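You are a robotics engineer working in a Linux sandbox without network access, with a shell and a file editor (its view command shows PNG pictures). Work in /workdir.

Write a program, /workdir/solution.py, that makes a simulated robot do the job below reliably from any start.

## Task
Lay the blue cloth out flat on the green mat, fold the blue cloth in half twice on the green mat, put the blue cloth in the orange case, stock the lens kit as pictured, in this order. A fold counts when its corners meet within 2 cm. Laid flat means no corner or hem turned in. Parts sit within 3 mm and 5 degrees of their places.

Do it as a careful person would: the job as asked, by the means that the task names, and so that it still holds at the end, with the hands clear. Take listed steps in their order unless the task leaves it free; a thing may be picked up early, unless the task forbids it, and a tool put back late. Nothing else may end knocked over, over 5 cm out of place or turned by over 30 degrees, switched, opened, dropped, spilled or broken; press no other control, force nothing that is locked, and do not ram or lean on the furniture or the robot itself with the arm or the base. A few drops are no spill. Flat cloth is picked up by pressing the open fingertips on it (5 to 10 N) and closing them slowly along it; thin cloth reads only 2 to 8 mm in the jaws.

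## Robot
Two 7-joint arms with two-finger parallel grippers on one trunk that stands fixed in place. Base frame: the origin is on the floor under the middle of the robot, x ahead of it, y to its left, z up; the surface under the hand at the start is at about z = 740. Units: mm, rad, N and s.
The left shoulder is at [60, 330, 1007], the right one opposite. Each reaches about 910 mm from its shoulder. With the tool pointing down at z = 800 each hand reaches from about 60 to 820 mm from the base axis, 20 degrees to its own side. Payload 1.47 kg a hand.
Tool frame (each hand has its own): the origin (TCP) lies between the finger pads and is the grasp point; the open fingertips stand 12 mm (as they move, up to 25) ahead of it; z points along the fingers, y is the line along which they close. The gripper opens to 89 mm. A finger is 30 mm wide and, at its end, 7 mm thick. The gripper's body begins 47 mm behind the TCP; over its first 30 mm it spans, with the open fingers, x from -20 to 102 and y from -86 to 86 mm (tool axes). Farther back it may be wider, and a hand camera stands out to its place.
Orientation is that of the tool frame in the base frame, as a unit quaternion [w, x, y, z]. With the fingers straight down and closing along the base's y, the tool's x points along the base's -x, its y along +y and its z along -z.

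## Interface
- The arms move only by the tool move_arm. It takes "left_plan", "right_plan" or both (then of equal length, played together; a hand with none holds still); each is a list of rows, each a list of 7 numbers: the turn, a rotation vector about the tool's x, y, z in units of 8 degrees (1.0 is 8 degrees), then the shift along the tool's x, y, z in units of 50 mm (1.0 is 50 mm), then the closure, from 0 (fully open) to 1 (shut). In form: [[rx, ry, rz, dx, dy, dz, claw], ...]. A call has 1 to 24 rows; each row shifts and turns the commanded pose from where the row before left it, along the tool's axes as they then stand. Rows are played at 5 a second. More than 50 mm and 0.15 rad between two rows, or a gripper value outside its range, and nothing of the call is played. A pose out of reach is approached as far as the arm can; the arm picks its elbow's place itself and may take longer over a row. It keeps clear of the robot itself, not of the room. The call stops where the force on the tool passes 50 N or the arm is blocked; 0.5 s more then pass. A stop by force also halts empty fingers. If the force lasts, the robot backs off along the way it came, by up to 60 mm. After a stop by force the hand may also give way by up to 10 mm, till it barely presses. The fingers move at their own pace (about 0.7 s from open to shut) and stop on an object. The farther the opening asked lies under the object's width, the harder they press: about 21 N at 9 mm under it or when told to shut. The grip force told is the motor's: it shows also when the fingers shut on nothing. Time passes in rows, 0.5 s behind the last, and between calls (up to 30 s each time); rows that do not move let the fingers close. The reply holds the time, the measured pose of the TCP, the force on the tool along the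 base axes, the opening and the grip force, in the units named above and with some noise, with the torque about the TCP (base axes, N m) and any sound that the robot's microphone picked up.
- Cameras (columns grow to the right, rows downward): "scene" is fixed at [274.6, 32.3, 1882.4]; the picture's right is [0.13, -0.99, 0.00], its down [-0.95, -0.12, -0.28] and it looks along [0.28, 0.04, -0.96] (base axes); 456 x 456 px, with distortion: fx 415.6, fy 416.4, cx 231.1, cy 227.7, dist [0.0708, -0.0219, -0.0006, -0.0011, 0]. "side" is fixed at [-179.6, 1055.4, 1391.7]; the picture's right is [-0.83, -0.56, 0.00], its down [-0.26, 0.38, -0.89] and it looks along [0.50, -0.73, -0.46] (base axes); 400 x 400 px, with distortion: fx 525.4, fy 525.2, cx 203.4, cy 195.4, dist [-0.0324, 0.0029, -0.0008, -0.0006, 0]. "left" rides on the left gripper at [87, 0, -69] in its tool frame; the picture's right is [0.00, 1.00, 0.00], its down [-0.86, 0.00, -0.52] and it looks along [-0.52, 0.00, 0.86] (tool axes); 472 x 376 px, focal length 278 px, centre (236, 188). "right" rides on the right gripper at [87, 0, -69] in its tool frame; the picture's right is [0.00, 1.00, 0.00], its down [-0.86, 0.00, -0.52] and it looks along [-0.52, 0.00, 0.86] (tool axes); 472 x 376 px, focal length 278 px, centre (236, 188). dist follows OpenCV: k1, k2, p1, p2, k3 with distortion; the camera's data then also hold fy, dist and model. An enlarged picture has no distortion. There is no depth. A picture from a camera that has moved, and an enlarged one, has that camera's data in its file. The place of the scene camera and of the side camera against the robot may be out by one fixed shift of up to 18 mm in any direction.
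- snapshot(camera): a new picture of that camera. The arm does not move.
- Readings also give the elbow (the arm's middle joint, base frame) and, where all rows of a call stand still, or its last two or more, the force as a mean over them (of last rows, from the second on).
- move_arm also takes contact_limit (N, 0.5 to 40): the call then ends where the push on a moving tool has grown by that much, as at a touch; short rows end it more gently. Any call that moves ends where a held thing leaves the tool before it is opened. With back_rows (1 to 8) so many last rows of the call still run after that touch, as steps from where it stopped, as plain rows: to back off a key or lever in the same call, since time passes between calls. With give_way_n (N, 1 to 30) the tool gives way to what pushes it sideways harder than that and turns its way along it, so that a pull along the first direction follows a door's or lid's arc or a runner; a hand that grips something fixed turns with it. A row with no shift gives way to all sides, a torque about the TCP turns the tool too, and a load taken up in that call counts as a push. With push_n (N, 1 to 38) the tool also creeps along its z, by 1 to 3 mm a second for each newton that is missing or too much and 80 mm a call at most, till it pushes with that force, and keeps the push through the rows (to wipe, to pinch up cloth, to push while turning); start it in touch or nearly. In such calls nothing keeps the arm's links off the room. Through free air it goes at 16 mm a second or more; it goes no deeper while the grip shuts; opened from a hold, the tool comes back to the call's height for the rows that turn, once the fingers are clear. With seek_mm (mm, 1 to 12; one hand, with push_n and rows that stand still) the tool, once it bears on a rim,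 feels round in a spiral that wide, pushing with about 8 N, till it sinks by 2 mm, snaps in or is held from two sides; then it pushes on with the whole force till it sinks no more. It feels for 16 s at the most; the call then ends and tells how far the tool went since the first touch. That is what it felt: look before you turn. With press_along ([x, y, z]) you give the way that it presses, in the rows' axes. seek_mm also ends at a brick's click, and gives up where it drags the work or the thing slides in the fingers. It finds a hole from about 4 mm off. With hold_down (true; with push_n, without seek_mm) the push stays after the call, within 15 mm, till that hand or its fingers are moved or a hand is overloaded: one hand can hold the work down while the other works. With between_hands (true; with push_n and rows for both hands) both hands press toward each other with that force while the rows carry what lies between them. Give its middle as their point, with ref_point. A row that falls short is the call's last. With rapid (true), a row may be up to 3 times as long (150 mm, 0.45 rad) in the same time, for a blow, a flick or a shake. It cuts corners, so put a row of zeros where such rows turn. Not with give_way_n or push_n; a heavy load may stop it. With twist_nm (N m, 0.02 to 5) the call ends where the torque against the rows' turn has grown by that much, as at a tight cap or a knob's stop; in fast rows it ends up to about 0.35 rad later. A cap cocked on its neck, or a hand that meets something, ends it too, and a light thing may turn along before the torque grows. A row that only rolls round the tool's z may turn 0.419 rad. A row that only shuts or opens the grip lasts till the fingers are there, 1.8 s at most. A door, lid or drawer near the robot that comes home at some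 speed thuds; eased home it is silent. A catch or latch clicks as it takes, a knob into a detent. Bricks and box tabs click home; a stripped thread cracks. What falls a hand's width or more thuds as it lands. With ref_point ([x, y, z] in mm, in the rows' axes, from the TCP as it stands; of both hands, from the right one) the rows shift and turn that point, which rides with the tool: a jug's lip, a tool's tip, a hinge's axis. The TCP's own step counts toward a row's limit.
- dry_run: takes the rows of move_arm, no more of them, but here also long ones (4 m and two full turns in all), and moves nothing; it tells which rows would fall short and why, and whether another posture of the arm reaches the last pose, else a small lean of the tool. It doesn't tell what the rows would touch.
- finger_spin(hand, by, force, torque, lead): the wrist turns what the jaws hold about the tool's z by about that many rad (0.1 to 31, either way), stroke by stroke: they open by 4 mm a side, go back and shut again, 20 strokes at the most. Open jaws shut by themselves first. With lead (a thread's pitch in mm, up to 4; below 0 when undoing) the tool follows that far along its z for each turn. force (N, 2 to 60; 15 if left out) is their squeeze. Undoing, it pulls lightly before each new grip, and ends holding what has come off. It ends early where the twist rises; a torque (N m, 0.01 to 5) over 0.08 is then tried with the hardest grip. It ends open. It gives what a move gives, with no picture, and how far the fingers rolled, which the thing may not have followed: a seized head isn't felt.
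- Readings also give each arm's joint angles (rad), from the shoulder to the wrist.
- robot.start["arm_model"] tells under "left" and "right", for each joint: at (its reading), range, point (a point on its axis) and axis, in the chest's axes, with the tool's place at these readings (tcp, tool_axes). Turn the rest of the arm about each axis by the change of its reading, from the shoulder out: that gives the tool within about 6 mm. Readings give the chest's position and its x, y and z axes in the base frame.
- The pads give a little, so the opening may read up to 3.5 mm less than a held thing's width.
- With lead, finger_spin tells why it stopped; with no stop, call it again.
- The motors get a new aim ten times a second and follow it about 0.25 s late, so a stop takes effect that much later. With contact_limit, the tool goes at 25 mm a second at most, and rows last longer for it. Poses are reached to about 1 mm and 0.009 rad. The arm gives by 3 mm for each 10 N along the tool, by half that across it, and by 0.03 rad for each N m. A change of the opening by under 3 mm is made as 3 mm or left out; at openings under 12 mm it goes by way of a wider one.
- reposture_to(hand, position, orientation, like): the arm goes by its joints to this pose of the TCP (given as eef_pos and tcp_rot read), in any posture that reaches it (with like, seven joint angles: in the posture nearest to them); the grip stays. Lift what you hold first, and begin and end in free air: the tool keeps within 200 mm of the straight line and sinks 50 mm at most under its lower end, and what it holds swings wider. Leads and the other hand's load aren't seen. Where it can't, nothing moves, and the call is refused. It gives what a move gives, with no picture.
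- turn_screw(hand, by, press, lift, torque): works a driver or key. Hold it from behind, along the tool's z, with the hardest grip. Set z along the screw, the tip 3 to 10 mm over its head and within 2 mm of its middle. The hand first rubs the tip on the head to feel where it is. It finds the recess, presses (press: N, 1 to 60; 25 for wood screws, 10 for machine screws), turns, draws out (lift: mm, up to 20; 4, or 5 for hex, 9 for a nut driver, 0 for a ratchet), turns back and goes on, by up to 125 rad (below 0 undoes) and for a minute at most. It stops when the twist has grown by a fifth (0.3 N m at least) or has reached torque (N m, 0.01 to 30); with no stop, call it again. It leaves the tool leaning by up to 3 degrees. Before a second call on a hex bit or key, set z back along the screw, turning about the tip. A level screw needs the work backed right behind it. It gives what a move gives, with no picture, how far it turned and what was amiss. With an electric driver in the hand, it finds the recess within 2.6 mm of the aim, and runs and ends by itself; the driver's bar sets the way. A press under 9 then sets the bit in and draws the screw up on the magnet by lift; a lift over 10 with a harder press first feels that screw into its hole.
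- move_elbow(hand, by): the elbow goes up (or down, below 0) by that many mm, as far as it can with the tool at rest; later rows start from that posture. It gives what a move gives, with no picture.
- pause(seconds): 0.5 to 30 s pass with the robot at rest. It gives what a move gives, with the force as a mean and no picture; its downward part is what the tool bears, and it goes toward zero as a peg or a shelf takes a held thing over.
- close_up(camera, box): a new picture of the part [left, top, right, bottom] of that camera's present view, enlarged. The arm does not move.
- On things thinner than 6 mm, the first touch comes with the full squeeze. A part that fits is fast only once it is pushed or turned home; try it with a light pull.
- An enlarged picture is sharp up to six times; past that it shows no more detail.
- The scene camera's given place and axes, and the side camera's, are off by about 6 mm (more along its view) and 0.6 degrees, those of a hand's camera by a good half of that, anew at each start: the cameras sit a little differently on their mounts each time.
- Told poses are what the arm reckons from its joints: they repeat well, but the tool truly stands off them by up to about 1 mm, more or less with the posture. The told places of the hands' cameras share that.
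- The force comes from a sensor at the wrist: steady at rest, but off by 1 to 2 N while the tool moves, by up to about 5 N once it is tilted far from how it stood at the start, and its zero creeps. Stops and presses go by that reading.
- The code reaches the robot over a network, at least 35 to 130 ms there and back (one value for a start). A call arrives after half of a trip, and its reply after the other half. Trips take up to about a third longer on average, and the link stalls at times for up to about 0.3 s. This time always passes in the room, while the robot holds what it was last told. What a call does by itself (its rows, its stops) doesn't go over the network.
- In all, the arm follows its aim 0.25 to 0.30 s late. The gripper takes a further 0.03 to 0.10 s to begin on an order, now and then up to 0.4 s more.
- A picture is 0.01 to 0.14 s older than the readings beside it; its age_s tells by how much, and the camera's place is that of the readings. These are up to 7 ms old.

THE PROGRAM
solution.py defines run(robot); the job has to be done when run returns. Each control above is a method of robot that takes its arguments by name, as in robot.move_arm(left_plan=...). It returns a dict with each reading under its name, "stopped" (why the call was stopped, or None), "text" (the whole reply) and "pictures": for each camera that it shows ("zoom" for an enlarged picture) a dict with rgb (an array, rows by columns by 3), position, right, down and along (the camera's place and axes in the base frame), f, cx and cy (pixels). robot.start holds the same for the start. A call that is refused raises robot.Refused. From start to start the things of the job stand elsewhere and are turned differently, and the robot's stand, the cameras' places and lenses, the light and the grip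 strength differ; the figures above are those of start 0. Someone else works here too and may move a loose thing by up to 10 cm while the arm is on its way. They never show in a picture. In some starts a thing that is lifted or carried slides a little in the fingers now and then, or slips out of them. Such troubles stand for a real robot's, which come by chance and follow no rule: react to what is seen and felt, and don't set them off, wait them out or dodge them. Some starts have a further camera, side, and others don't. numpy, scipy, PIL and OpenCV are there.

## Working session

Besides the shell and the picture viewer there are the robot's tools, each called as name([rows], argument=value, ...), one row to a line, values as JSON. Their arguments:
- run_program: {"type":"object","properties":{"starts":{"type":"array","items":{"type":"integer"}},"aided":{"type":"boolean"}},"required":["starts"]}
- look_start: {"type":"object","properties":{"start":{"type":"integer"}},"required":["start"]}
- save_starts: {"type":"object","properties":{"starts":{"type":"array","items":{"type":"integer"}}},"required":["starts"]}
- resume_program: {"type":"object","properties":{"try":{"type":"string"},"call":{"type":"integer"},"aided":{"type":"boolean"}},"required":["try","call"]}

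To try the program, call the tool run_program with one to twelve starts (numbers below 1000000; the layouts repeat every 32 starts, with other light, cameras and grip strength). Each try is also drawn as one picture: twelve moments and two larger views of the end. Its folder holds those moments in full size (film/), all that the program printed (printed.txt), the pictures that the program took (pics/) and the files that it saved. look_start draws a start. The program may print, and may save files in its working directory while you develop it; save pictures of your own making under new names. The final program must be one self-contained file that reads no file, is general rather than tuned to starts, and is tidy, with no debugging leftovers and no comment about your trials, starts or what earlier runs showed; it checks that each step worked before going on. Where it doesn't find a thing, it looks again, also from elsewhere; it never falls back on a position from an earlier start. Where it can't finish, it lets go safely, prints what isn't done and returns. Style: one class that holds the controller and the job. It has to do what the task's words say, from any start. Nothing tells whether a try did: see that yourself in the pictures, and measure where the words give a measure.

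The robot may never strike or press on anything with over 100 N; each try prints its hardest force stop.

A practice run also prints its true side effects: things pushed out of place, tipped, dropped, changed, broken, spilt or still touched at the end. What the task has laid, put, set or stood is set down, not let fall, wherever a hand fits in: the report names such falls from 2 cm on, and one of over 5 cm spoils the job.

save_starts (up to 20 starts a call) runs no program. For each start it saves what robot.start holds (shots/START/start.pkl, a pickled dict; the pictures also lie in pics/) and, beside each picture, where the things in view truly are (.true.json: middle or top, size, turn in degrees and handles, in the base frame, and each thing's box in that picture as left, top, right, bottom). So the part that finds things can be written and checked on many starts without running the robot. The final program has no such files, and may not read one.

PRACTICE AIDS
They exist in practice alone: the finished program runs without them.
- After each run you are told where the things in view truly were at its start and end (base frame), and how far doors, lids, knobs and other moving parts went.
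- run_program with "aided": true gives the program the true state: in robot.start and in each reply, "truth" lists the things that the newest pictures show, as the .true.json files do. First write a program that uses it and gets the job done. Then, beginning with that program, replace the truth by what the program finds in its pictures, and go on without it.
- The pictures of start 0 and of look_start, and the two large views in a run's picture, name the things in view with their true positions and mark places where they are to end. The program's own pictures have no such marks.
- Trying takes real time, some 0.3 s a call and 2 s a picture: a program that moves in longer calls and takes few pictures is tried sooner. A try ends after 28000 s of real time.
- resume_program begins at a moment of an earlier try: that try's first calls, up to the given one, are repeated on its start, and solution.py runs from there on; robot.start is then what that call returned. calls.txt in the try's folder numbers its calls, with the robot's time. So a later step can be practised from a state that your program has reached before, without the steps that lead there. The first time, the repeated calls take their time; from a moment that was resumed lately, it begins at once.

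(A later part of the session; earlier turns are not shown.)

```bash
cd /workdir && cat src/a_head.py src/b_cloth.py
```

```text
"""Lay the cloth flat, fold it twice, put it in the case and stock the lens kit.

Lengths are in mm and angles in degrees, in the robot's base frame. A hand's pose is the array
[x, y, z, yaw, tilt, roll]: yaw is the bearing of the tool's x axis (the camera's side), tilt leans
the fingers toward that side, and roll leans them to the left of it.
"""
from dataclasses import dataclass

import cv2
import numpy as np
from scipy.ndimage import gaussian_filter1d, map_coordinates
from scipy.optimize import least_squares
from scipy.spatial import KDTree
from scipy.spatial.transform import Rotation

HANDS = ("left", "right")
SIDE = {"left": 1, "right": -1}
SHOULDER = {"left": np.array([60.0, 330.0, 1007.0]), "right": np.array([60.0, -330.0, 1007.0])}
CAMERA_IN_TOOL = np.array([87.0, 0.0, -69.0])
CAMERA_AXES = Rotation.from_euler("ZX", [90, -31.2], degrees=True).as_matrix()
FULL_OPENING = 89.0
TABLE = 740.0
CLOTH_SIDE = 300.0
NEAR, FAR = -1, 1


class Trouble(Exception):
    """A step did not work out."""


# ---------------------------------------------------------------------------------- geometry

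def unit(v):
    return np.asarray(v, float) / np.linalg.norm(v)


def heading(angle):
    return np.array([np.cos(np.radians(angle)), np.sin(np.radians(angle))])


def bearing(v):
    return float(np.degrees(np.arctan2(v[1], v[0])))


def nearest(angle, target, period=360.0):
    """The angle that is equivalent to `angle` and nearest to `target`."""
    return target + (angle - target + period / 2) % period - period / 2


def perp(v):
    return np.array([-v[1], v[0]])


def dist(a, b):
    return float(np.linalg.norm(np.asarray(a)[:2] - np.asarray(b)[:2]))


def gaps(points, others):
    """The distance from each point to the nearest of the others."""
    return KDTree(others).query(points)[0]


def grid(middle, spans, steps):
    axes = [m + np.arange(-span, span + step / 2, step) for m, span, step in zip(middle, spans, steps)]
    return np.stack(np.meshgrid(*axes), -1).reshape(-1, len(axes))


def border(polygon, count):
    """That many points along each side of a polygon."""
    return np.concatenate([np.linspace(a, b, count, endpoint=False) for a, b in zip(polygon, np.roll(polygon, -1, 0))])


@dataclass
class Frame:
    """A place on the table with a direction."""
    centre: np.ndarray
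    angle: float

    @property
    def ahead(self):
        return heading(self.angle)

    @property
    def left(self):
        return heading(self.angle + 90)

    def at(self, ahead, left):
        return self.centre + np.multiply.outer(ahead, self.ahead) + np.multiply.outer(left, self.left)

    def local(self, points):
        return (np.asarray(points, float)[..., :2] - self.centre) @ np.column_stack([self.ahead, self.left])

    def corners(self, ahead, left):
        return np.array([self.at(i * ahead, j * left) for i, j in ((-1, -1), (1, -1), (1, 1), (-1, 1))])

    def outside(self, points, ahead, left):
        """How far points lie outside a rectangle round this place; below zero they lie inside."""
        beyond = np.abs(self.local(points)) - [ahead, left]
        return np.linalg.norm(np.maximum(beyond, 0), axis=-1) + np.minimum(beyond.max(-1), 0)


def azimuth(hand, point):
    return bearing(np.asarray(point)[:2] - SHOULDER[hand][:2])


def tool_axes(yaw, tilt, roll=0.0):
    return Rotation.from_euler("ZXY", [yaw, roll, -tilt], degrees=True).as_matrix() * [1, -1, -1]


def tip_in_tool(tilt):
    """Where the shut fingertips pinch: a leaning finger stands on its heel."""
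    return np.array([-12.0 * np.clip(tilt / 8.0, -1, 1), 0.0, 25.0])


def tip_pose(point, height, yaw, tilt=0.0, roll=0.0):
    """The pose that puts the shut fingertips `height` above a point of the table."""
    tip = np.array([point[0], point[1], TABLE + height])
    return np.array([*(tip - tool_axes(yaw, tilt, roll) @ tip_in_tool(tilt)), yaw, tilt, roll])


def grip_pose(point, height, yaw, tilt):
    """The pose that puts the middle of the pads `height` above a point of the table."""
    return np.array([*([point[0], point[1], TABLE + height] - 13.0 * tool_axes(yaw, tilt)[:, 2]), yaw, tilt, 0.0])


def lifted(pose, height):
    return pose + [0, 0, height, 0, 0, 0]


def tip_of(pose):
    return pose[:3] + tool_axes(*pose[3:]) @ tip_in_tool(pose[4])


def camera_pose(point, height, yaw, tilt):
    """The pose that puts the hand's camera `height` above a point of the table."""
    eye = np.array([point[0], point[1], TABLE + height])
    return np.array([*(eye - tool_axes(yaw, tilt) @ CAMERA_IN_TOOL), yaw, tilt, 0.0])


def reach_margin(hand, pose):
    """How much farther the arm could stretch at this pose."""
    z = tool_axes(*pose[3:])[:, 2]
    flange = pose[:3] - 247.0 * z - SHOULDER[hand]
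    along = flange @ z
    return 649.0 - np.hypot(np.linalg.norm(flange - along * z) - 76.0, along)


# ---------------------------------------------------------------------------------- pictures

class View:
    """A picture with its camera.

    `mount` is the camera's true shift and turn from its told place, in its own axes, and `green`
    is the colour in which it sees the mat.
    """

    def __init__(self, picture, mount=np.zeros(6), green=np.full(3, 128.0)):
        self.rgb, self.green = picture["rgb"], green
        axes = Rotation.from_matrix(np.column_stack([picture["right"], picture["down"], picture["along"]]))
        self.eye = picture["position"] + axes.apply(mount[:3])
        self.axes = (axes * Rotation.from_rotvec(mount[3:], degrees=True)).as_matrix()
        self.focal = float(picture["f"])
        self.centre = np.array([picture["cx"], picture["cy"]], float) - 0.5

    def project(self, points):
        local = (np.asarray(points, float) - self.eye) @ self.axes
        return local[..., :2] / np.maximum(local[..., 2:], 1.0) * self.focal + self.centre

    def on_level(self, pixels, z):
        """Where the rays through these pixels meet the level z."""
        flat = (np.asarray(pixels, float) - self.centre) / self.focal
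        rays = np.concatenate([flat, np.ones_like(flat[..., :1])], -1) @ self.axes.T
        return self.eye[:2] + rays[..., :2] * (z - self.eye[2]) / np.minimum(rays[..., 2:], -1e-3)

    def shows(self, pixels):
        return ((pixels >= 1) & (pixels <= np.array(self.rgb.shape[1::-1]) - 2)).all(-1)

    def plan(self, middle, half, z=TABLE + 1, step=1.0):
        """The picture redrawn as a map of the level z."""
        origin = np.round(np.asarray(middle)[:2] - half)
        xs, ys = (o + np.arange(0, 2 * h, step) for o, h in zip(origin, np.broadcast_to(half, 2)))
        x, y = np.meshgrid(xs, ys)
        pixels = self.project(np.stack([x, y, np.full_like(x, z)], -1)).astype(np.float32)
        rgb = cv2.remap(self.rgb, pixels[..., 0], pixels[..., 1], cv2.INTER_LINEAR)
        return Plan(rgb, self.shows(pixels), origin, step, self.green)

    def likeliest(self, outlines):
        """The index of the outline whose strokes have most contrast across them."""
        middles, normals = crossings(self.project(outlines))
        light = np.log(cv2.GaussianBlur(self.rgb.astype(np.float32), (0, 0), 0.8) + 8)
        contrast = np.abs(sample(light, middles + 3 * normals) - sample(light, middles - 3 * normals)).mean(-1)
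        return np.argmax(np.minimum(contrast, 0.7).mean(1))

    def fit(self, outline, guess, spread, reaches):
        """Adjust the parameters of an outline till its strokes lie on edges of the picture.

        Returns the parameters and the share of the strokes in view that found an edge.
        """
        image, found = cv2.GaussianBlur(self.rgb.astype(np.float32), (0, 0), 0.8), np.array(guess, float)
        for reach in reaches:
            middles, normals = crossings(self.project(outline(found)))
            offsets = np.arange(-reach, reach + 0.1, 0.125)
            probes = middles[:, None] + offsets[:, None] * normals[:, None]
            change = np.linalg.norm(sample(image, probes + normals[:, None]) - sample(image, probes - normals[:, None]), axis=2)
            best = np.argmax(gaussian_filter1d(change, 3, axis=1) * (1 - 0.3 * (offsets / reach) ** 2), 1)
            edges, seen = middles + offsets[best, None] * normals, self.shows(middles)
            weights = seen * np.clip(change.max(1) / 12 - 0.3, 0, 1)

            def misses(parameters):
                return ((self.project(outline(parameters)).mean(1) - edges) * normals).sum(1)

            found = least_squares(lambda parameters: np.r_[weights * misses(parameters) / (reach / 5), (parameters - guess) / spread],
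                                  found, loss="cauchy", x_scale=spread).x
        return found, ((np.abs(misses(found)) < reach / 2) & (weights > 0.2)).sum() / max(seen.sum(), 1)


def sample(image, pixels):
    """The picture's values at pixels of any shape."""
    layers = np.moveaxis(np.atleast_3d(image), -1, 0)
    return np.stack([map_coordinates(layer, [pixels[..., 1], pixels[..., 0]], order=1, mode="nearest") for layer in layers], -1)


def strokes(points):
    return np.stack([points[:-1], points[1:]], 1)


def crossings(ends):
    """The middles of strokes in a picture, and the directions across them."""
    normals = (ends[..., 1, :] - ends[..., 0, :]) @ [[0, 1], [-1, 0]]
    return ends.mean(-2), normals / np.linalg.norm(normals, axis=-1, keepdims=True)


def circle(centre, z, radius, count=48):
    rim = np.asarray(centre)[:2] + radius * heading(np.linspace(0, 360, count + 1)).T
    return np.column_stack([rim, np.full(count + 1, z)])


@dataclass
class Plan:
    """A map of a level: columns run along x and rows along y."""
    rgb: np.ndarray
    seen: np.ndarray
    origin: np.ndarray
    step: float
    green: np.ndarray

    def match(self, *colours):
        """How well each pixel has one of these colours, from 0 to 1."""
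        r, g, b = np.moveaxis(np.log((cv2.GaussianBlur(self.rgb.astype(np.float32), (0, 0), 0.7) + 4) / (self.green + 4)), -1, 0)
        tones = np.stack([r - g, b - g, (r + g + b) / 3], -1)
        miss = np.min([np.linalg.norm((tones - tone) / leeway, axis=-1) for tone, leeway in colours], 0)
        return (np.clip(3.2 - 2 * miss, 0, 1) * self.seen).astype(np.float32)

    def mean_round(self, layer, outer, inner=-1.0):
        """The mean of a layer over a disc or a ring round each pixel."""
        span = np.arange(-int(outer / self.step), int(outer / self.step) + 1) * self.step
        radius = np.hypot(*np.meshgrid(span, span))
        kernel = ((radius <= outer) & (radius > inner)).astype(np.float32)
        return cv2.filter2D(layer, -1, kernel / kernel.sum())

    def patches(self, mask, least):
        """The connected patches of a mask that cover at least that area, largest first."""
        count, labels, stats, _ = cv2.connectedComponentsWithStats(mask.astype(np.uint8))
        return [labels == label for label in 1 + np.argsort(-stats[1:, 4]) if stats[label, 4] * self.step ** 2 >= least]

    def points(self, mask):
        return self.world(np.argwhere(mask)[:, ::-1])

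    def inside(self, polygon):
        corners = np.round(self.pixels(polygon)).astype(np.int32)
        return cv2.fillPoly(np.zeros(self.seen.shape, np.uint8), [corners], 1) > 0

    def world(self, pixels):
        return self.origin + self.step * np.asarray(pixels, float)

    def pixels(self, points):
        return (np.asarray(points, float)[..., :2] - self.origin) / self.step

    def sample(self, layer, points):
        at = np.round(self.pixels(points)).astype(int)
        return layer[np.clip(at[..., 1], 0, layer.shape[0] - 1), np.clip(at[..., 0], 0, layer.shape[1] - 1)]


# ---------------------------------------------------------------------------------- the cloth

@dataclass
class Corner:
    """A sharp turn of the cloth's outline, with the two straight runs that leave it."""
    point: np.ndarray
    edges: np.ndarray
    lengths: np.ndarray
    angle: float
    blunt: float
    clean: float

    @property
    def inward(self):
        return unit(self.edges.sum(0))

    @property
    def doubt(self):
        """Near zero for a true corner that lies flat and free."""
        return (max(abs(self.angle - 92) - 4, 0) / 12 + max(self.blunt - 2.5, 0) / 2
                + max(55 - self.lengths.min(), 0) / 25 + max(65 - self.clean, 0) / 25)


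class Cloth:
    """The blue cloth as it shows on a map of the table."""

    def __init__(self, plan):
        self.plan = plan
        r, g, b = np.moveaxis(cv2.GaussianBlur(plan.rgb.astype(np.float32), (0, 0), 0.8 / plan.step) + 2, -1, 0)
        blueness = (b - g) / (b + g)
        blue = (blueness > 0.07) & ((b - r) / (b + r) > 0.15) & plan.seen
        count, labels, stats, _ = cv2.connectedComponentsWithStats(blue.astype(np.uint8))
        if count < 2 or stats[1:, 4].max() * plan.step ** 2 < 1500:
            raise Trouble("the cloth is not in view")
        body = (labels == 1 + np.argmax(stats[1:, 4])).astype(np.uint8)
        contour = max(cv2.findContours(body, cv2.RETR_EXTERNAL, cv2.CHAIN_APPROX_NONE)[0], key=len)
        self.mask = cv2.drawContours(np.zeros_like(body), [contour], -1, 1, -1)
        self.area = float(self.mask.sum()) * plan.step ** 2
        self.centre = plan.world(np.argwhere(self.mask).mean(0)[::-1])
        self.cut_off = bool((cv2.dilate(self.mask, np.ones((5, 5), np.uint8), borderValue=0).astype(bool)
                             & ~np.pad(plan.seen[1:-1, 1:-1], 1)).any())
        self.outline = self._resample(plan.world(contour[:, 0]))
        self.creases = self._creases(np.log(b), np.log(r))
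        self.corners = sorted(self._corners(), key=lambda corner: corner.doubt)

    @staticmethod
    def _resample(points):
        """The outline anticlockwise, one point to the millimetre."""
        points = gaussian_filter1d(points, 1.0, axis=0, mode="wrap")
        if cv2.contourArea(points.astype(np.float32), True) < 0:
            points = points[::-1]
        closed = np.vstack([points, points[:1]])
        run = np.r_[0, np.cumsum(np.linalg.norm(np.diff(closed, axis=0), axis=1))]
        return np.column_stack([np.interp(np.arange(run[-1]), run, closed[:, i]) for i in (0, 1)])

    def _creases(self, *channels):
        """Where shading or a hem shows that the cloth is not one smooth layer."""
        step = self.plan.step
        inner = (cv2.distanceTransform(self.mask, cv2.DIST_L2, 3) * step > 3.5).astype(np.float32)

        def blur(layer, sigma):
            weight = cv2.GaussianBlur(inner, (0, 0), sigma / step)
            return cv2.GaussianBlur(layer * inner, (0, 0), sigma / step) / np.maximum(weight, 1e-3)

        blue, red = channels
        shade = np.abs(blur(blue, 1.8) - blur(blue, 9.0)) / 0.055
        sheen = np.abs(blur(red - blue, 1.8) - blur(red - blue, 9.0)) / 0.09
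        return (np.maximum(shade, sheen) > 1) & (inner > 0)

    def _straight_run(self, index, way):
        """The line along which the outline leaves a point, and how far it keeps to it."""
        points = self.outline[(index + way * np.arange(330)) % len(self.outline)]
        length = 22
        while True:
            part = points[4:length]
            middle = part.mean(0)
            along = np.linalg.svd(part - middle, full_matrices=False)[2][0]
            along *= np.sign(along @ (part[-1] - part[0]))
            ahead = points[length:length + 6]
            if len(ahead) < 6 or np.abs((ahead - middle) @ perp(along)).max() > 2.0 + length / 100:
                return middle, along, length
            length += 4

    def _corners(self):
        line, span = self.outline, 12
        back, ahead = np.roll(line, span, 0) - line, np.roll(line, -span, 0) - line
        turn = np.degrees(np.arctan2(ahead[:, 0] * back[:, 1] - ahead[:, 1] * back[:, 0], (back * ahead).sum(1))) % 360
        sharpest = np.min([np.roll(turn, k) for k in range(-span, span + 1)], 0)
        creases = self.plan.world(np.argwhere(self.creases)[:, ::-1])
        for index in np.flatnonzero((turn == sharpest) & (turn < 135)):
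            (p, a, length_a), (q, b, length_b) = self._straight_run(index, 1), self._straight_run(index, -1)
            angle = np.degrees(np.arccos(np.clip(a @ b, -1, 1)))
            if not 30 < angle < 150:
                continue
            point = p + a * np.linalg.solve(np.column_stack([a, -b]), q - p)[0]
            radii = np.sort(np.linalg.norm(creases - point, axis=1))
            enough = int(25 / self.plan.step ** 2)
            clean = radii[enough] if len(radii) > enough else CLOTH_SIDE
            blunt = np.linalg.norm(line - point, axis=1).min()
            if blunt > 8:
                point = line[index]
            yield Corner(point, np.array([a, b]), np.array([length_a, length_b], float), angle, blunt, clean)

    def along_outline(self, point, length=0):
        """The outline's point at that distance round from `point`, and the inward normal there."""
        line = self.outline
        index = np.argmin(np.linalg.norm(line - point, axis=1)) + int(length)
        return line[index % len(line)], perp(unit(line[(index + 12) % len(line)] - line[(index - 12) % len(line)]))

    def hem_length(self, point, way):
        """How far the outline runs on from a point without a marked bend."""
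        index = np.argmin(np.linalg.norm(self.outline - point, axis=1))
        points = self.outline[(index + way * np.arange(330)) % len(self.outline)]
        for length in range(40, 310, 5):
            chord = unit(points[length] - points[5])
            if (np.abs((points[5:length] - points[5]) @ perp(chord)).max() > 10
                    or unit(points[length + 12] - points[length - 4]) @ chord < 0.88):
                break
        return length

    def creased(self, point, radius):
        """The share of the cloth round a point that is creased."""
        near = cv2.circle(np.zeros_like(self.mask), self.plan.pixels(point).astype(int).tolist(), int(radius / self.plan.step), 1, -1)
        return (self.creases & (near > 0)).sum() / max((self.mask & near).sum(), 1)

    def box(self):
        """The corners, anticlockwise, of the smallest rectangle round the cloth."""
        corners = cv2.boxPoints(cv2.minAreaRect(self.outline.astype(np.float32))).astype(float)
        return corners if cv2.contourArea(corners.astype(np.float32), True) > 0 else corners[::-1]

    def is_flat(self):
        """Whether the cloth fills its whole square, out to the corners."""
        box = self.box()
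        sides = np.linalg.norm(box - np.roll(box, 1, 0), axis=1)
        return not self.cut_off and sides.min() > CLOTH_SIDE - 10 and gaps(border(box, 30), self.outline).max() < 13
```

```bash
cd /workdir && cat src/e_job.py src/f_look.py
```

```text
# ---------------------------------------------------------------------------------- the job

class Job:
    """Controls the two arms and does the job with them."""

    PARKED = {"left": np.array([400.0, 480.0, 1060.0, 20.0, 0.0, 0.0]), "right": np.array([380.0, -330.0, 1060.0, 20.0, 0.0, 0.0])}
    EASY_POSTURE = [0.0, -0.3, 0.0, 2.0, 0.0, 1.4, 0.0]
    PINCH_SPAN = 50.0
    HEM = 9.0

    def __init__(self, robot):
        self.robot = robot
        self.state = robot.start
        self.opening = {hand: FULL_OPENING for hand in HANDS}
        self.cameras, self.parts = {}, {}
        self.front = self.right_edge = self.left_edge = self.obstacles = self.case = self.work = self.brink = None
        self.free_side = NEAR
        self.chance = np.random.default_rng(0)

    # ------------------------------------------------------------------------------ moving

    def act(self, control, **arguments):
        reply = getattr(self.robot, control)(**arguments)
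        if "left_eef_pos" in reply:
            self.state = reply
        return reply

    def axes(self, hand):
        return Rotation.from_quat(np.roll(self.state[hand + "_tcp_rot"], -1)).as_matrix()

    def pose(self, hand):
        position = self.state[hand + "_eef_pos"]
        yaw, roll, pitch = Rotation.from_matrix(self.axes(hand) * [1, -1, -1]).as_euler("ZXY", degrees=True)
        return np.array([*position, nearest(yaw, azimuth(hand, position)), -pitch, roll])

    def width(self, hand):
        return self.state[hand + "_width"]

    def row(self, hand, turn=(0, 0, 0), shift=(0, 0, 0)):
        closure = np.clip(1 - self.opening[hand] / FULL_OPENING, 0, 1)
        return [*map(float, np.divide(turn, np.radians(8))), *map(float, np.divide(shift, 50)), float(closure)]

    def play(self, rows, **options):
        """Play the hands' rows together; tell why they were stopped, if they were."""
        for first in range(0, len(next(iter(rows.values()))), 24):
            plans = {hand + "_plan": rows[hand][first:first + 24] for hand in rows}
            stopped = self.act("move_arm", **plans, **options)["stopped"]
            if stopped:
                return stopped
        return None

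    def travel(self, ways, step, **options):
        """Take the hands along straight lines through their lists of poses."""
        here = {hand: self.pose(hand) for hand in ways}
        last = {hand: (here[hand][:3], self.axes(hand)) for hand in ways}
        rows = {hand: [] for hand in ways}
        for goals in zip(*ways.values()):
            legs = {hand: goal - here[hand] for hand, goal in zip(ways, goals)}
            count = int(max(max(np.linalg.norm(leg[:3]) / step, np.linalg.norm(leg[3:]) / 7.5) for leg in legs.values())) + 1
            for hand, leg in legs.items():
                for pose in here[hand] + np.outer(np.arange(1, count + 1) / count, leg):
                    (position, axes), new_axes = last[hand], tool_axes(*pose[3:])
                    turn = Rotation.from_matrix(axes.T @ new_axes).as_rotvec()
                    rows[hand].append(self.row(hand, turn, axes.T @ (pose[:3] - position)))
                    last[hand] = pose[:3], new_axes
                here[hand] = here[hand] + leg
        return self.play(rows, **options)

    def move(self, step=45.0, within=15.0, **ways):
        """Move through free air, and make sure that the hands arrive."""
        ways = {hand: np.atleast_2d(way) for hand, way in ways.items()}
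        stopped = self.travel(ways, step)
        if stopped:
            raise Trouble(stopped)
        for hand, way in ways.items():
            if np.linalg.norm(self.pose(hand)[:3] - way[-1, :3]) > within:
                raise Trouble(f"the {hand} hand did not get to {way[-1, :3].round()}")

    def feel(self, hand, pose, force, step=10.0):
        """Move toward a pose until something pushes back; tell whether something did."""
        return self.travel({hand: [pose]}, step, contact_limit=force) is not None

    def raised(self, hand, height):
        """The hand's pose with its fingertips at least that high above the table."""
        return self.above(hand, self.pose(hand), height)

    @staticmethod
    def above(hand, pose, height):
        """A pose raised to at least that height, and leant outward if the reach asks for it."""
        pose = lifted(pose, max(TABLE + height - tip_of(pose)[2], 0))
        tip, outward = tip_of(pose), heading(azimuth(hand, pose) - pose[3])
        for _ in range(12):
            if reach_margin(hand, pose) > 6:
                break
            pose = tip_pose(tip, tip[2] - TABLE, pose[3], *(pose[4:] + 2 * outward))
        return pose

    def way_to(self, hand, pose, height=130.0):
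        """Up, across and down to a pose."""
        return [self.raised(hand, height), self.above(hand, pose, height), pose]

    def set_jaws(self, **openings):
        self.opening.update(openings)
        self.play({hand: [self.row(hand)] for hand in openings})

    def park(self, *hands):
        for hand in hands:
            try:
                self.move(**{hand: self.way_to(hand, self.PARKED[hand])})
            except Trouble:
                self.take_easy_posture(hand)

    def take_easy_posture(self, hand):
        """Park an arm in a posture that leaves every joint room to move."""
        pose = self.PARKED[hand]
        orientation = np.roll(Rotation.from_matrix(tool_axes(*pose[3:])).as_quat(), 1)
        self.act("reposture_to", hand=hand, position=pose[:3].tolist(), orientation=orientation.tolist(),
                 like=self.EASY_POSTURE)

    @staticmethod
    def lean_for(hand, yaw, *points, height=0.0):
        """The least tilt with which the hand reaches all these points, and the reach left over."""
        margins = {tilt: min(reach_margin(hand, tip_pose(point, height, yaw, tilt)) for point in points)
                   for tilt in (0, 10, 15, 20, 25, 30, 35, 40, -10, -15, -20)}
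        tilt = next((tilt for tilt in margins if margins[tilt] >= 25), max(margins, key=margins.get))
        return tilt, margins[tilt]

    def reaching(self, hand, point, height, yaw):
        """The pose for the fingertips above a point, leaning as much as the reach asks for."""
        return tip_pose(point, height, yaw, self.lean_for(hand, yaw, point, height=height)[0])

    # ------------------------------------------------------------------------------ looking

    def calibrate(self, hand):
        """Find how a hand's camera sits and how it sees colours."""
        for x, y in ((560, 200), (520, 80), (600, 280), (500, 260)):
            self.move(**{hand: self.way_to(hand, tip_pose((x, SIDE[hand] * y), 230, 0, 45))})
            picture = self.shoot(hand)
            self.cameras[hand] = find_mount(picture), find_green(picture)
            if all(found is not None for found in self.cameras[hand]):
                return self.park(hand)
        raise Trouble(f"the {hand} camera does not show the fingers and the mat")

    def shoot(self, hand, box=None):
        """A picture from a hand's camera, or a part of it enlarged, once the arm has come to rest."""
        self.act("pause", seconds=0.5)
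        if box is None:
            return self.act("snapshot", camera=hand)["pictures"][hand]
        return self.act("close_up", camera=hand, box=[int(v) for v in box])["pictures"]["zoom"]

    def picture(self, hand, box=None):
        return View(self.shoot(hand, box), *self.cameras[hand])

    def zoom(self, hand, point, height):
        """An enlarged picture of a point that high above the table."""
        lens = self.robot.start["pictures"][hand]
        half, size = np.array([75, 60]), np.array(lens["rgb"].shape[1::-1])
        ray = (([*point, TABLE + height] - self.pose(hand)[:3]) @ self.axes(hand) - CAMERA_IN_TOOL) @ CAMERA_AXES
        middle = np.clip(size / 2 + lens["f"] * ray[:2] / ray[2], half, size - half)
        return self.picture(hand, [*(middle - half), *(middle + half)])

    def look_down(self, hand, point, height, yaw):
        """A picture of the table round a point, from above it or from as near as the arm gets."""
        self.opening[hand] = FULL_OPENING
        back = unit(SHOULDER[hand][:2] - point)
        for retreat in range(0, 400, 20):
            pose = camera_pose(point + retreat * back, height, yaw, 19 + np.degrees(np.arctan2(retreat, height)))
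            if reach_margin(hand, pose) > 25:
                break
        self.move(within=80, **{hand: self.way_to(hand, pose)})
        return self.picture(hand, [84, 0, 388, 242])

    def look_from(self, hand, eye, height, point):
        """A picture of a point of the table, with the hand's camera that high above `eye`."""
        self.opening[hand] = FULL_OPENING
        tilt = 22 + np.degrees(np.arctan2(dist(eye, point), height))
        self.move(**{hand: self.way_to(hand, camera_pose(eye, height, bearing(point - eye), tilt))})
        return self.picture(hand)

    def overview(self, hand, y):
        """A picture of the table's whole depth round that y."""
        self.opening[hand] = FULL_OPENING
        self.move(within=80, **{hand: self.way_to(hand, camera_pose((440, y), 560, 0, 33))})
        return self.picture(hand)

    def search(self, name, find, sure, views=()):
        """Look over the table from one place after another till `find` is sure of a thing."""
        area = (self.front + 200, (self.right_edge + self.left_edge) / 2), (260, (self.left_edge - self.right_edge) / 2 + 80)
        finds, places = [find(view, *area) for view in views], [-230, 20, -520, -110, -370]
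        while not finds or max(score for _, score in finds) < sure:
            if not places:
                raise Trouble(f"the {name} is not to be seen")
            finds.append(find(self.overview("right", places.pop(0)), *area))
        return max(finds, key=lambda found: found[1])[0]

    def search_case(self, views=()):
        self.case = self.search("case", find_case, 1.5, views)

    def search_part(self, part, views=()):
        self.parts[part] = self.search(part.name, lambda view, *area: find_part(view, part, *area), 0.98, views)

    def survey(self):
        """Find the mat, what stands on it, and the cloth."""
        views = [self.overview("left", 330)]
        self.park("left")
        views += [self.overview("right", y) for y in (-60, -400)]
        plans = [view.plan((560, 0), (320, 760), step=2) for view in views]
        plan, green = plans[0], np.any([plan.match(GREEN) > 0.5 for plan in plans], 0)
        mat = next(iter(plan.patches(green, 100000)), None)
        if mat is None:
            raise Trouble("the mat is not to be seen")
        rows, columns = mat[mat.any(1)], mat[:, mat.any(0)]
        self.front, self.right_edge = plan.world([np.median(rows.argmax(1)), np.percentile(columns.argmax(0), 25)])
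        self.left_edge = plan.world([0, len(mat) - 1 - np.percentile(columns[::-1].argmax(0), 25)])[1]
        blue = np.any([plan.match(BLUE) > 0.5 for plan in plans], 0)
        taken = cv2.morphologyEx((plan.inside(self.mat(0)) & ~green & ~blue).astype(np.uint8), cv2.MORPH_OPEN, np.ones((31, 31)))
        self.search_case(views)
        self.obstacles = np.vstack([plan.points(cv2.morphologyEx(taken, cv2.MORPH_GRADIENT, np.ones((2, 2))))[::4],
                                    border(self.case.corners(*CASE_HALF), 20)])
        for part in PARTS:
            self.search_part(part, views)
        return self.see_cloth(views[0], (600, 270), (320, 420))

    def mat(self, margin):
        """The corners of the mat's near part, moved inward by a margin."""
        x, y = (self.front + margin, self.front + 600), (self.right_edge + margin, self.left_edge - margin)
        return np.array([(x[0], y[0]), (x[1], y[0]), (x[1], y[1]), (x[0], y[1])])

    def see_cloth(self, view, middle, half):
        plan = view.plan(middle, half)
        plan.seen[:max(int(plan.pixels([0, self.right_edge + 10])[1]), 0)] = False
        return Cloth(plan)

    # ------------------------------------------------------------------------------ planning

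    def choose_work_place(self):
        """Where on the mat the flat cloth is to lie: clear of other things, and in reach of both hands."""
        options = []
        for angle in range(-40, 1, 5):
            half = CLOTH_SIDE / 2 * np.abs(heading(angle)).sum()
            for x in self.front + half + np.array([25, 50, 75]):
                for y in np.arange(self.left_edge - half - 40, -50, -15):
                    frame = Frame(np.array([x, y]), angle)
                    room = frame.outside(self.obstacles, CLOTH_SIDE / 2, CLOTH_SIDE / 2).min() - 45
                    if room < -30:
                        break
                    lean, reach = self.lean_for("right", angle + 90, frame.at(135, -132), frame.at(-120, -132))
                    reach = min(reach, self.lean_for("left", angle + 90, frame.at(135, 132))[1], 25)
                    score = (reach - 0.1 * lean - 0.15 * abs(angle) + min(room, 0.05 * room, 3) + 0.05 * (x - half)
                             - 0.05 * abs(y - 160) - 0.15 * max(y + 290 - self.left_edge, 0))
                    options.append((score, frame))
        if not options:
            raise Trouble("there is no room for the cloth on the mat")
        return max(options, key=lambda option: option[0])[1]

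    def choose_brink(self):
        """The place on the mat's front edge at which the cloth is folded."""
        def merit(y):
            room = Frame(np.array([self.front + 90, y]), 0).outside(self.obstacles, 110, 150).min()
            return min(room, 25) - 0.1 * abs(y - 95)

        return Frame(np.array([self.front, max(np.arange(self.left_edge - 180, -100, -10), key=merit)]), 0)

    def out_of_the_way(self, points, cloth):
        """How far points lie outside the room that the cloth and the hands on it will take."""
        return np.min([Frame(self.work.at(-170, 165), self.work.angle).outside(points, 400, 400),
                       Frame(self.brink.at(60, 165), 0).outside(points, 200, 380), gaps(points, cloth.outline) - 130], 0)
```

```bash
cd /workdir && cat src/h_cloth.py
```

```text
    # ------------------------------------------------------------------------------ holding cloth

    def look_at_cloth(self, point=None):
        """The whole cloth, as the left hand's camera sees it from above."""
        point = self.work.centre if point is None else point
        for _ in range(3):
            cloth = self.see_cloth(self.look_down("left", point, 580, self.work.angle), point, 330)
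            if not cloth.cut_off:
                break
            point = cloth.box().mean(0)
        return cloth

    def holds_cloth(self, hand):
        return 0.7 < self.width(hand) < 30 and self.opening[hand] == 0

    def check_hold(self, *hands):
        for hand in hands:
            if not self.holds_cloth(hand):
                raise Trouble(f"the {hand} hand does not hold the cloth")

    def touch_down(self, clear, poses):
        """Bring the fingertips down at these poses till they touch, from that height on gently."""
        self.move(**{hand: self.way_to(hand, lifted(pose, clear)) for hand, pose in poses.items()})
        for hand, pose in poses.items():
            if not self.feel(hand, lifted(pose, -14), 2.5):
                raise Trouble("the fingers did not meet the table")

    def pinch(self, span=PINCH_SPAN, clear=20.0, **poses):
        """Press the open fingertips on the cloth at these poses and gather it between them."""
        self.opening.update({hand: span for hand in poses})
        self.touch_down(clear, poses)
        rows = {hand: [] for hand in poses}
        for opening in [span, *np.linspace(span, 0, 10), 0]:
            for hand in poses:
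                self.opening[hand] = opening
                rows[hand].append(self.row(hand))
        self.play(rows, push_n=7)
        for _ in range(2):
            if max(map(self.width, poses)) > 14:
                self.play({hand: [self.row(hand)] * 3 for hand in poses}, push_n=7)
        self.move(step=15, **{hand: self.raised(hand, 25) for hand in poses})
        self.check_hold(*poses)

    def edge_pose(self, hand, point, along, inward):
        """The pose for a pinch that makes a tuck along the hem, just beyond a point of it."""
        point = point + 18 * along + (self.HEM + self.PINCH_SPAN / 2) * inward
        yaw = nearest(bearing(along), self.work.angle + 90, 180)
        tilt, margin = self.lean_for(hand, yaw, point)
        if margin < 8:
            raise Trouble(f"the hem is out of the {hand} hand's reach")
        return tip_pose(point, 0, yaw, tilt)

    def carry(self, frame, sides, stations, step):
        """Take the hands abreast through stations (ahead, height, roll) of a place."""
        yaw, ways = frame.angle + 90, {}
        for hand, side in sides.items():
            tilt = self.pose(hand)[4]
            while tilt < 40 and min(reach_margin(hand, tip_pose(frame.at(ahead, side), height, yaw, tilt, roll))
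                                    for ahead, height, roll in stations) < 20:
                tilt += 2
            ways[hand] = [tip_pose(frame.at(ahead, side), height, yaw, tilt, roll) for ahead, height, roll in stations]
        self.move(step=step, **ways)
        self.check_hold(*sides)

    def hang(self, span, right, stations):
        """Lift the cloth by both hands and draw it taut between them; tell where they then are."""
        self.carry(self.work, {"right": right, "left": right + span - 30}, stations, 30)
        pose = self.pose("left")
        pose[:2] += (30 + max(CLOTH_SIDE - span, 35)) * self.work.left
        self.feel("left", pose, 2.5)
        self.check_hold(*HANDS)
        return {"right": right, "left": self.work.local(tip_of(self.pose("left")))[1] - 5}

    def lay_away(self, span, right=-132.0):
        """Hang the cloth and lay it down away from the robot, so that its free edge lies near."""
        sides = self.hang(span, right, [(-90, 300, 0), (-245, 300, 0)])
        self.carry(self.work, sides, [(-245, 280, 0), (-100, 210, 0), (125, 10, 0)], 25)
        self.put_cloth_down()
        self.free_side = NEAR

    def lay_toward(self, span):
        """Hang the cloth and lay it down toward the robot, so that its free edge lies far."""
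        sides = self.hang(span, -132.0, [(-40, 280, -15), (130, 280, -35)])
        self.carry(self.work, sides, [(130, 255, -35), (40, 215, -35), (-110, 70, -20), (-165, 35, 0)], 20)
        self.opening.update({hand: FULL_OPENING for hand in HANDS})
        self.move(step=10, **{hand: self.pose(hand) - [*(30 * self.work.ahead), 0, 0, 0, 0] for hand in HANDS})
        self.put_cloth_down()
        self.free_side = FAR

    def drag(self, cloth, side, length):
        """Slide the spread cloth by the fingertips at two corners; this pulls out ridges behind them."""
        work, yaw = self.work, self.work.angle + 90
        local = work.local(cloth.outline)
        poses, shifts = {}, {}
        for hand, left in (("right", -1), ("left", 1)):
            corner = cloth.outline[np.argmax(local @ [side, left])]
            point = corner - 27 * (side * work.ahead + left * work.left)
            shifts[hand] = side * length * work.ahead + 3 * left * work.left
            poses[hand] = tip_pose(point, 0, yaw, self.lean_for(hand, yaw, point, point + shifts[hand])[0])
            self.opening[hand] = 0
        self.touch_down(20, poses)
        steps = int(length / 9) + 1
        self.play({hand: [self.row(hand)] * 2 + [self.row(hand, shift=self.axes(hand).T @ [*shifts[hand] / steps, 0])] * steps
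                   for hand in HANDS}, push_n=3)
        self.move(**{hand: self.raised(hand, 130) for hand in HANDS})
        self.park("right")

    def let_go(self, *hands):
        """Open the fingers just above the table and lift them off the cloth."""
        self.set_jaws(**{hand: self.PINCH_SPAN + 15 for hand in hands})
        self.move(**{hand: self.raised(hand, 130) for hand in hands})

    # ------------------------------------------------------------------------------ laying flat

    def draw_out(self, cloth):
        """Hang the cloth from the left hand by a corner, and lay it out in a line, lowest corner first."""
        work = self.work
        grips = [(corner.doubt, corner.point + 30 * corner.inward, corner.inward) for corner in cloth.corners]
        grips += [(20, point + 30 * inward, inward) for point, inward in map(cloth.along_outline, cloth.outline[::90])]
        choices = []
        for doubt, point, inward in grips:
            yaw = nearest(bearing(inward) + 90, azimuth("left", point), 180)
            tilt, margin = self.lean_for("left", yaw, point)
            if margin > 10:
                choices.append((doubt + self.chance.uniform(0, 0.5), tip_pose(point, 0, yaw, tilt)))
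        if not choices:
            raise Trouble("the cloth is out of reach")
        self.pinch(clear=60, left=min(choices, key=lambda choice: choice[0])[1])
        end = min(225, self.left_edge - 55 - work.centre[1])
        stations = [(end - 265, 300), (end - 395, 430), (end - 375, 375), (end - 245, 300), (end, 30)]
        way = [self.reaching("left", work.at(-20, side), height, work.angle) for side, height in stations]
        self.move(step=35, left=[self.raised("left", 110), *way[:2]])
        self.check_hold("left")
        self.move(step=25, left=way[2:])
        self.check_hold("left")

    def take_side_edge(self):
        """Pinch the drawn-out cloth with the right hand half-way along an edge of its trailing corner.

        Stretched between that point and the opposite corner, the cloth lets two neighbouring
        corners hang free. Returns the distance between the hands, or None if no edge lies free.
        """
        work, held = self.work, tip_of(self.pose("left"))[:2]
        cloth = self.see_cloth(self.look_from("right", work.at(-60, -150), 330, work.at(-20, -50)), work.at(-20, -20), 250)
        tips = [corner for corner in cloth.corners if dist(corner.point, held) > 270 and corner.doubt < 5]
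        if tips:
            tip = max(tips, key=lambda corner: dist(corner.point, held) - 15 * corner.doubt)
            across, spots = perp(unit(held - tip.point)), []
            for way in (1, -1):
                run = cloth.hem_length(tip.point, way)
                point, inward = cloth.along_outline(tip.point, way * np.clip(run - 15, 100, 150))
                point = point + 26 * inward
                spots.append((min(run, 170) + abs((point - tip.point) @ across) - 400 * cloth.creased(point, 35), point))
            point = max(spots, key=lambda spot: spot[0])[1]
        else:
            point, inward = cloth.along_outline(max(cloth.outline, key=lambda point: dist(point, held)))
            point = point + 28 * inward
        if dist(point, held) < 170 or unit(held - point) @ work.left < 0.7:
            return None
        yaw = nearest(bearing(held - point), work.angle + 90)
        self.pinch(clear=40, right=tip_pose(point, 0, yaw, max(self.lean_for("right", yaw, point)[0], 15)))
        return dist(point, held)

    def free_hem(self, cloth):
        """The poses for both hands on the best free stretch of hem, and whether it is a whole edge."""
        good = [corner for corner in cloth.corners if corner.doubt < 3.2]
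        side, options = self.free_side, []
        for corner in good:
            for way, along, inward in ((1, *corner.edges), (-1, *corner.edges[::-1])):
                first, run = (corner.point, along, inward), cloth.hem_length(corner.point, way)
                if run > 190 and corner.doubt < 2.4:
                    point, normal = cloth.along_outline(corner.point, way * min(run - 5, 270))
                    options.append((2 * corner.doubt + 4 + (300 - run) / 40, False, way, first, (point, way * perp(normal), normal)))
                for other in good:
                    back, across = other.edges[::-way]
                    span = dist(corner.point, other.point)
                    if 190 < span < CLOTH_SIDE + 15:
                        facing = min(along @ (other.point - corner.point), back @ (corner.point - other.point)) / span
                        whole = run > 270 and span > 275 and max(corner.doubt, other.doubt) < 2.4
                        if facing > 0.75:
                            options.append((corner.doubt + other.doubt + 8 * (1 - facing), whole, way, first, (other.point, back, across)))
        for _, whole, way, *ends in sorted(options, key=lambda option: option[0]):
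            right, left = ends[::way * side]
            if unit(left[0] - right[0]) @ self.work.left < 0.45:
                continue
            try:
                poses = {"right": self.edge_pose("right", *right), "left": self.edge_pose("left", *left)}
            except Trouble:
                continue
            if dist(right[0], left[0]) < 250 and poses["right"][4] < 20:
                poses["right"] = tip_pose(tip_of(poses["right"]), 0, poses["right"][3], 20)
            return poses, whole
        return None, False

    def open_cloth(self, cloth):
        """One go at opening the cloth further."""
        poses, whole = self.free_hem(cloth)
        if not poses:
            self.draw_out(cloth)
            span = self.take_side_edge()
            if span:
                self.lay_away(span, right=-90)
            return
        self.pinch(**poses)
        span = dist(*map(tip_of, poses.values()))
        if whole and self.free_side == NEAR:
            self.lay_toward(span)
        else:
            self.lay_away(span)
        if whole:
            cloth = self.look_at_cloth()
            if cloth.area > 0.75 * CLOTH_SIDE ** 2:
                edge = np.max(self.work.local(cloth.outline)[:, 0] * self.free_side)
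                self.drag(cloth, self.free_side, np.clip(CLOTH_SIDE / 2 - edge, 65, 120))

    def lay_flat(self, cloth):
        for _ in range(12):
            try:
                self.open_cloth(cloth)
            except Trouble as trouble:
                print("Laying the cloth flat:", trouble)
            self.put_cloth_down()
            cloth = self.look_at_cloth()
            if cloth.is_flat():
                return cloth
        raise Trouble("the cloth does not lie flat")

    def put_cloth_down(self):
        """Lay whatever the hands hold of the cloth on the mat, let go, and clear the view."""
        work = self.work
        holding = [hand for hand in HANDS if self.holds_cloth(hand)]
        empty = [hand for hand in HANDS if hand not in holding]
        if holding:
            if max(tip_of(self.pose(hand))[2] for hand in holding) > TABLE + 45:
                self.park(*empty)
                side = {"right": -90, "left": 90}
                stations = [(-130, 400 if len(holding) == 1 else 300), (-110, 280), (70, 20)]
                self.move(step=30, **{hand: [self.reaching(hand, work.at(ahead, side[hand]), height, work.angle + 90)
                                             for ahead, height in stations] for hand in holding})
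            self.let_go(*holding)
        self.opening.update({hand: FULL_OPENING for hand in HANDS})
        if dist(self.pose("right"), self.PARKED["right"]) > 20:
            self.move(**{hand: self.raised(hand, 130) for hand in HANDS})
            self.park("right")
```

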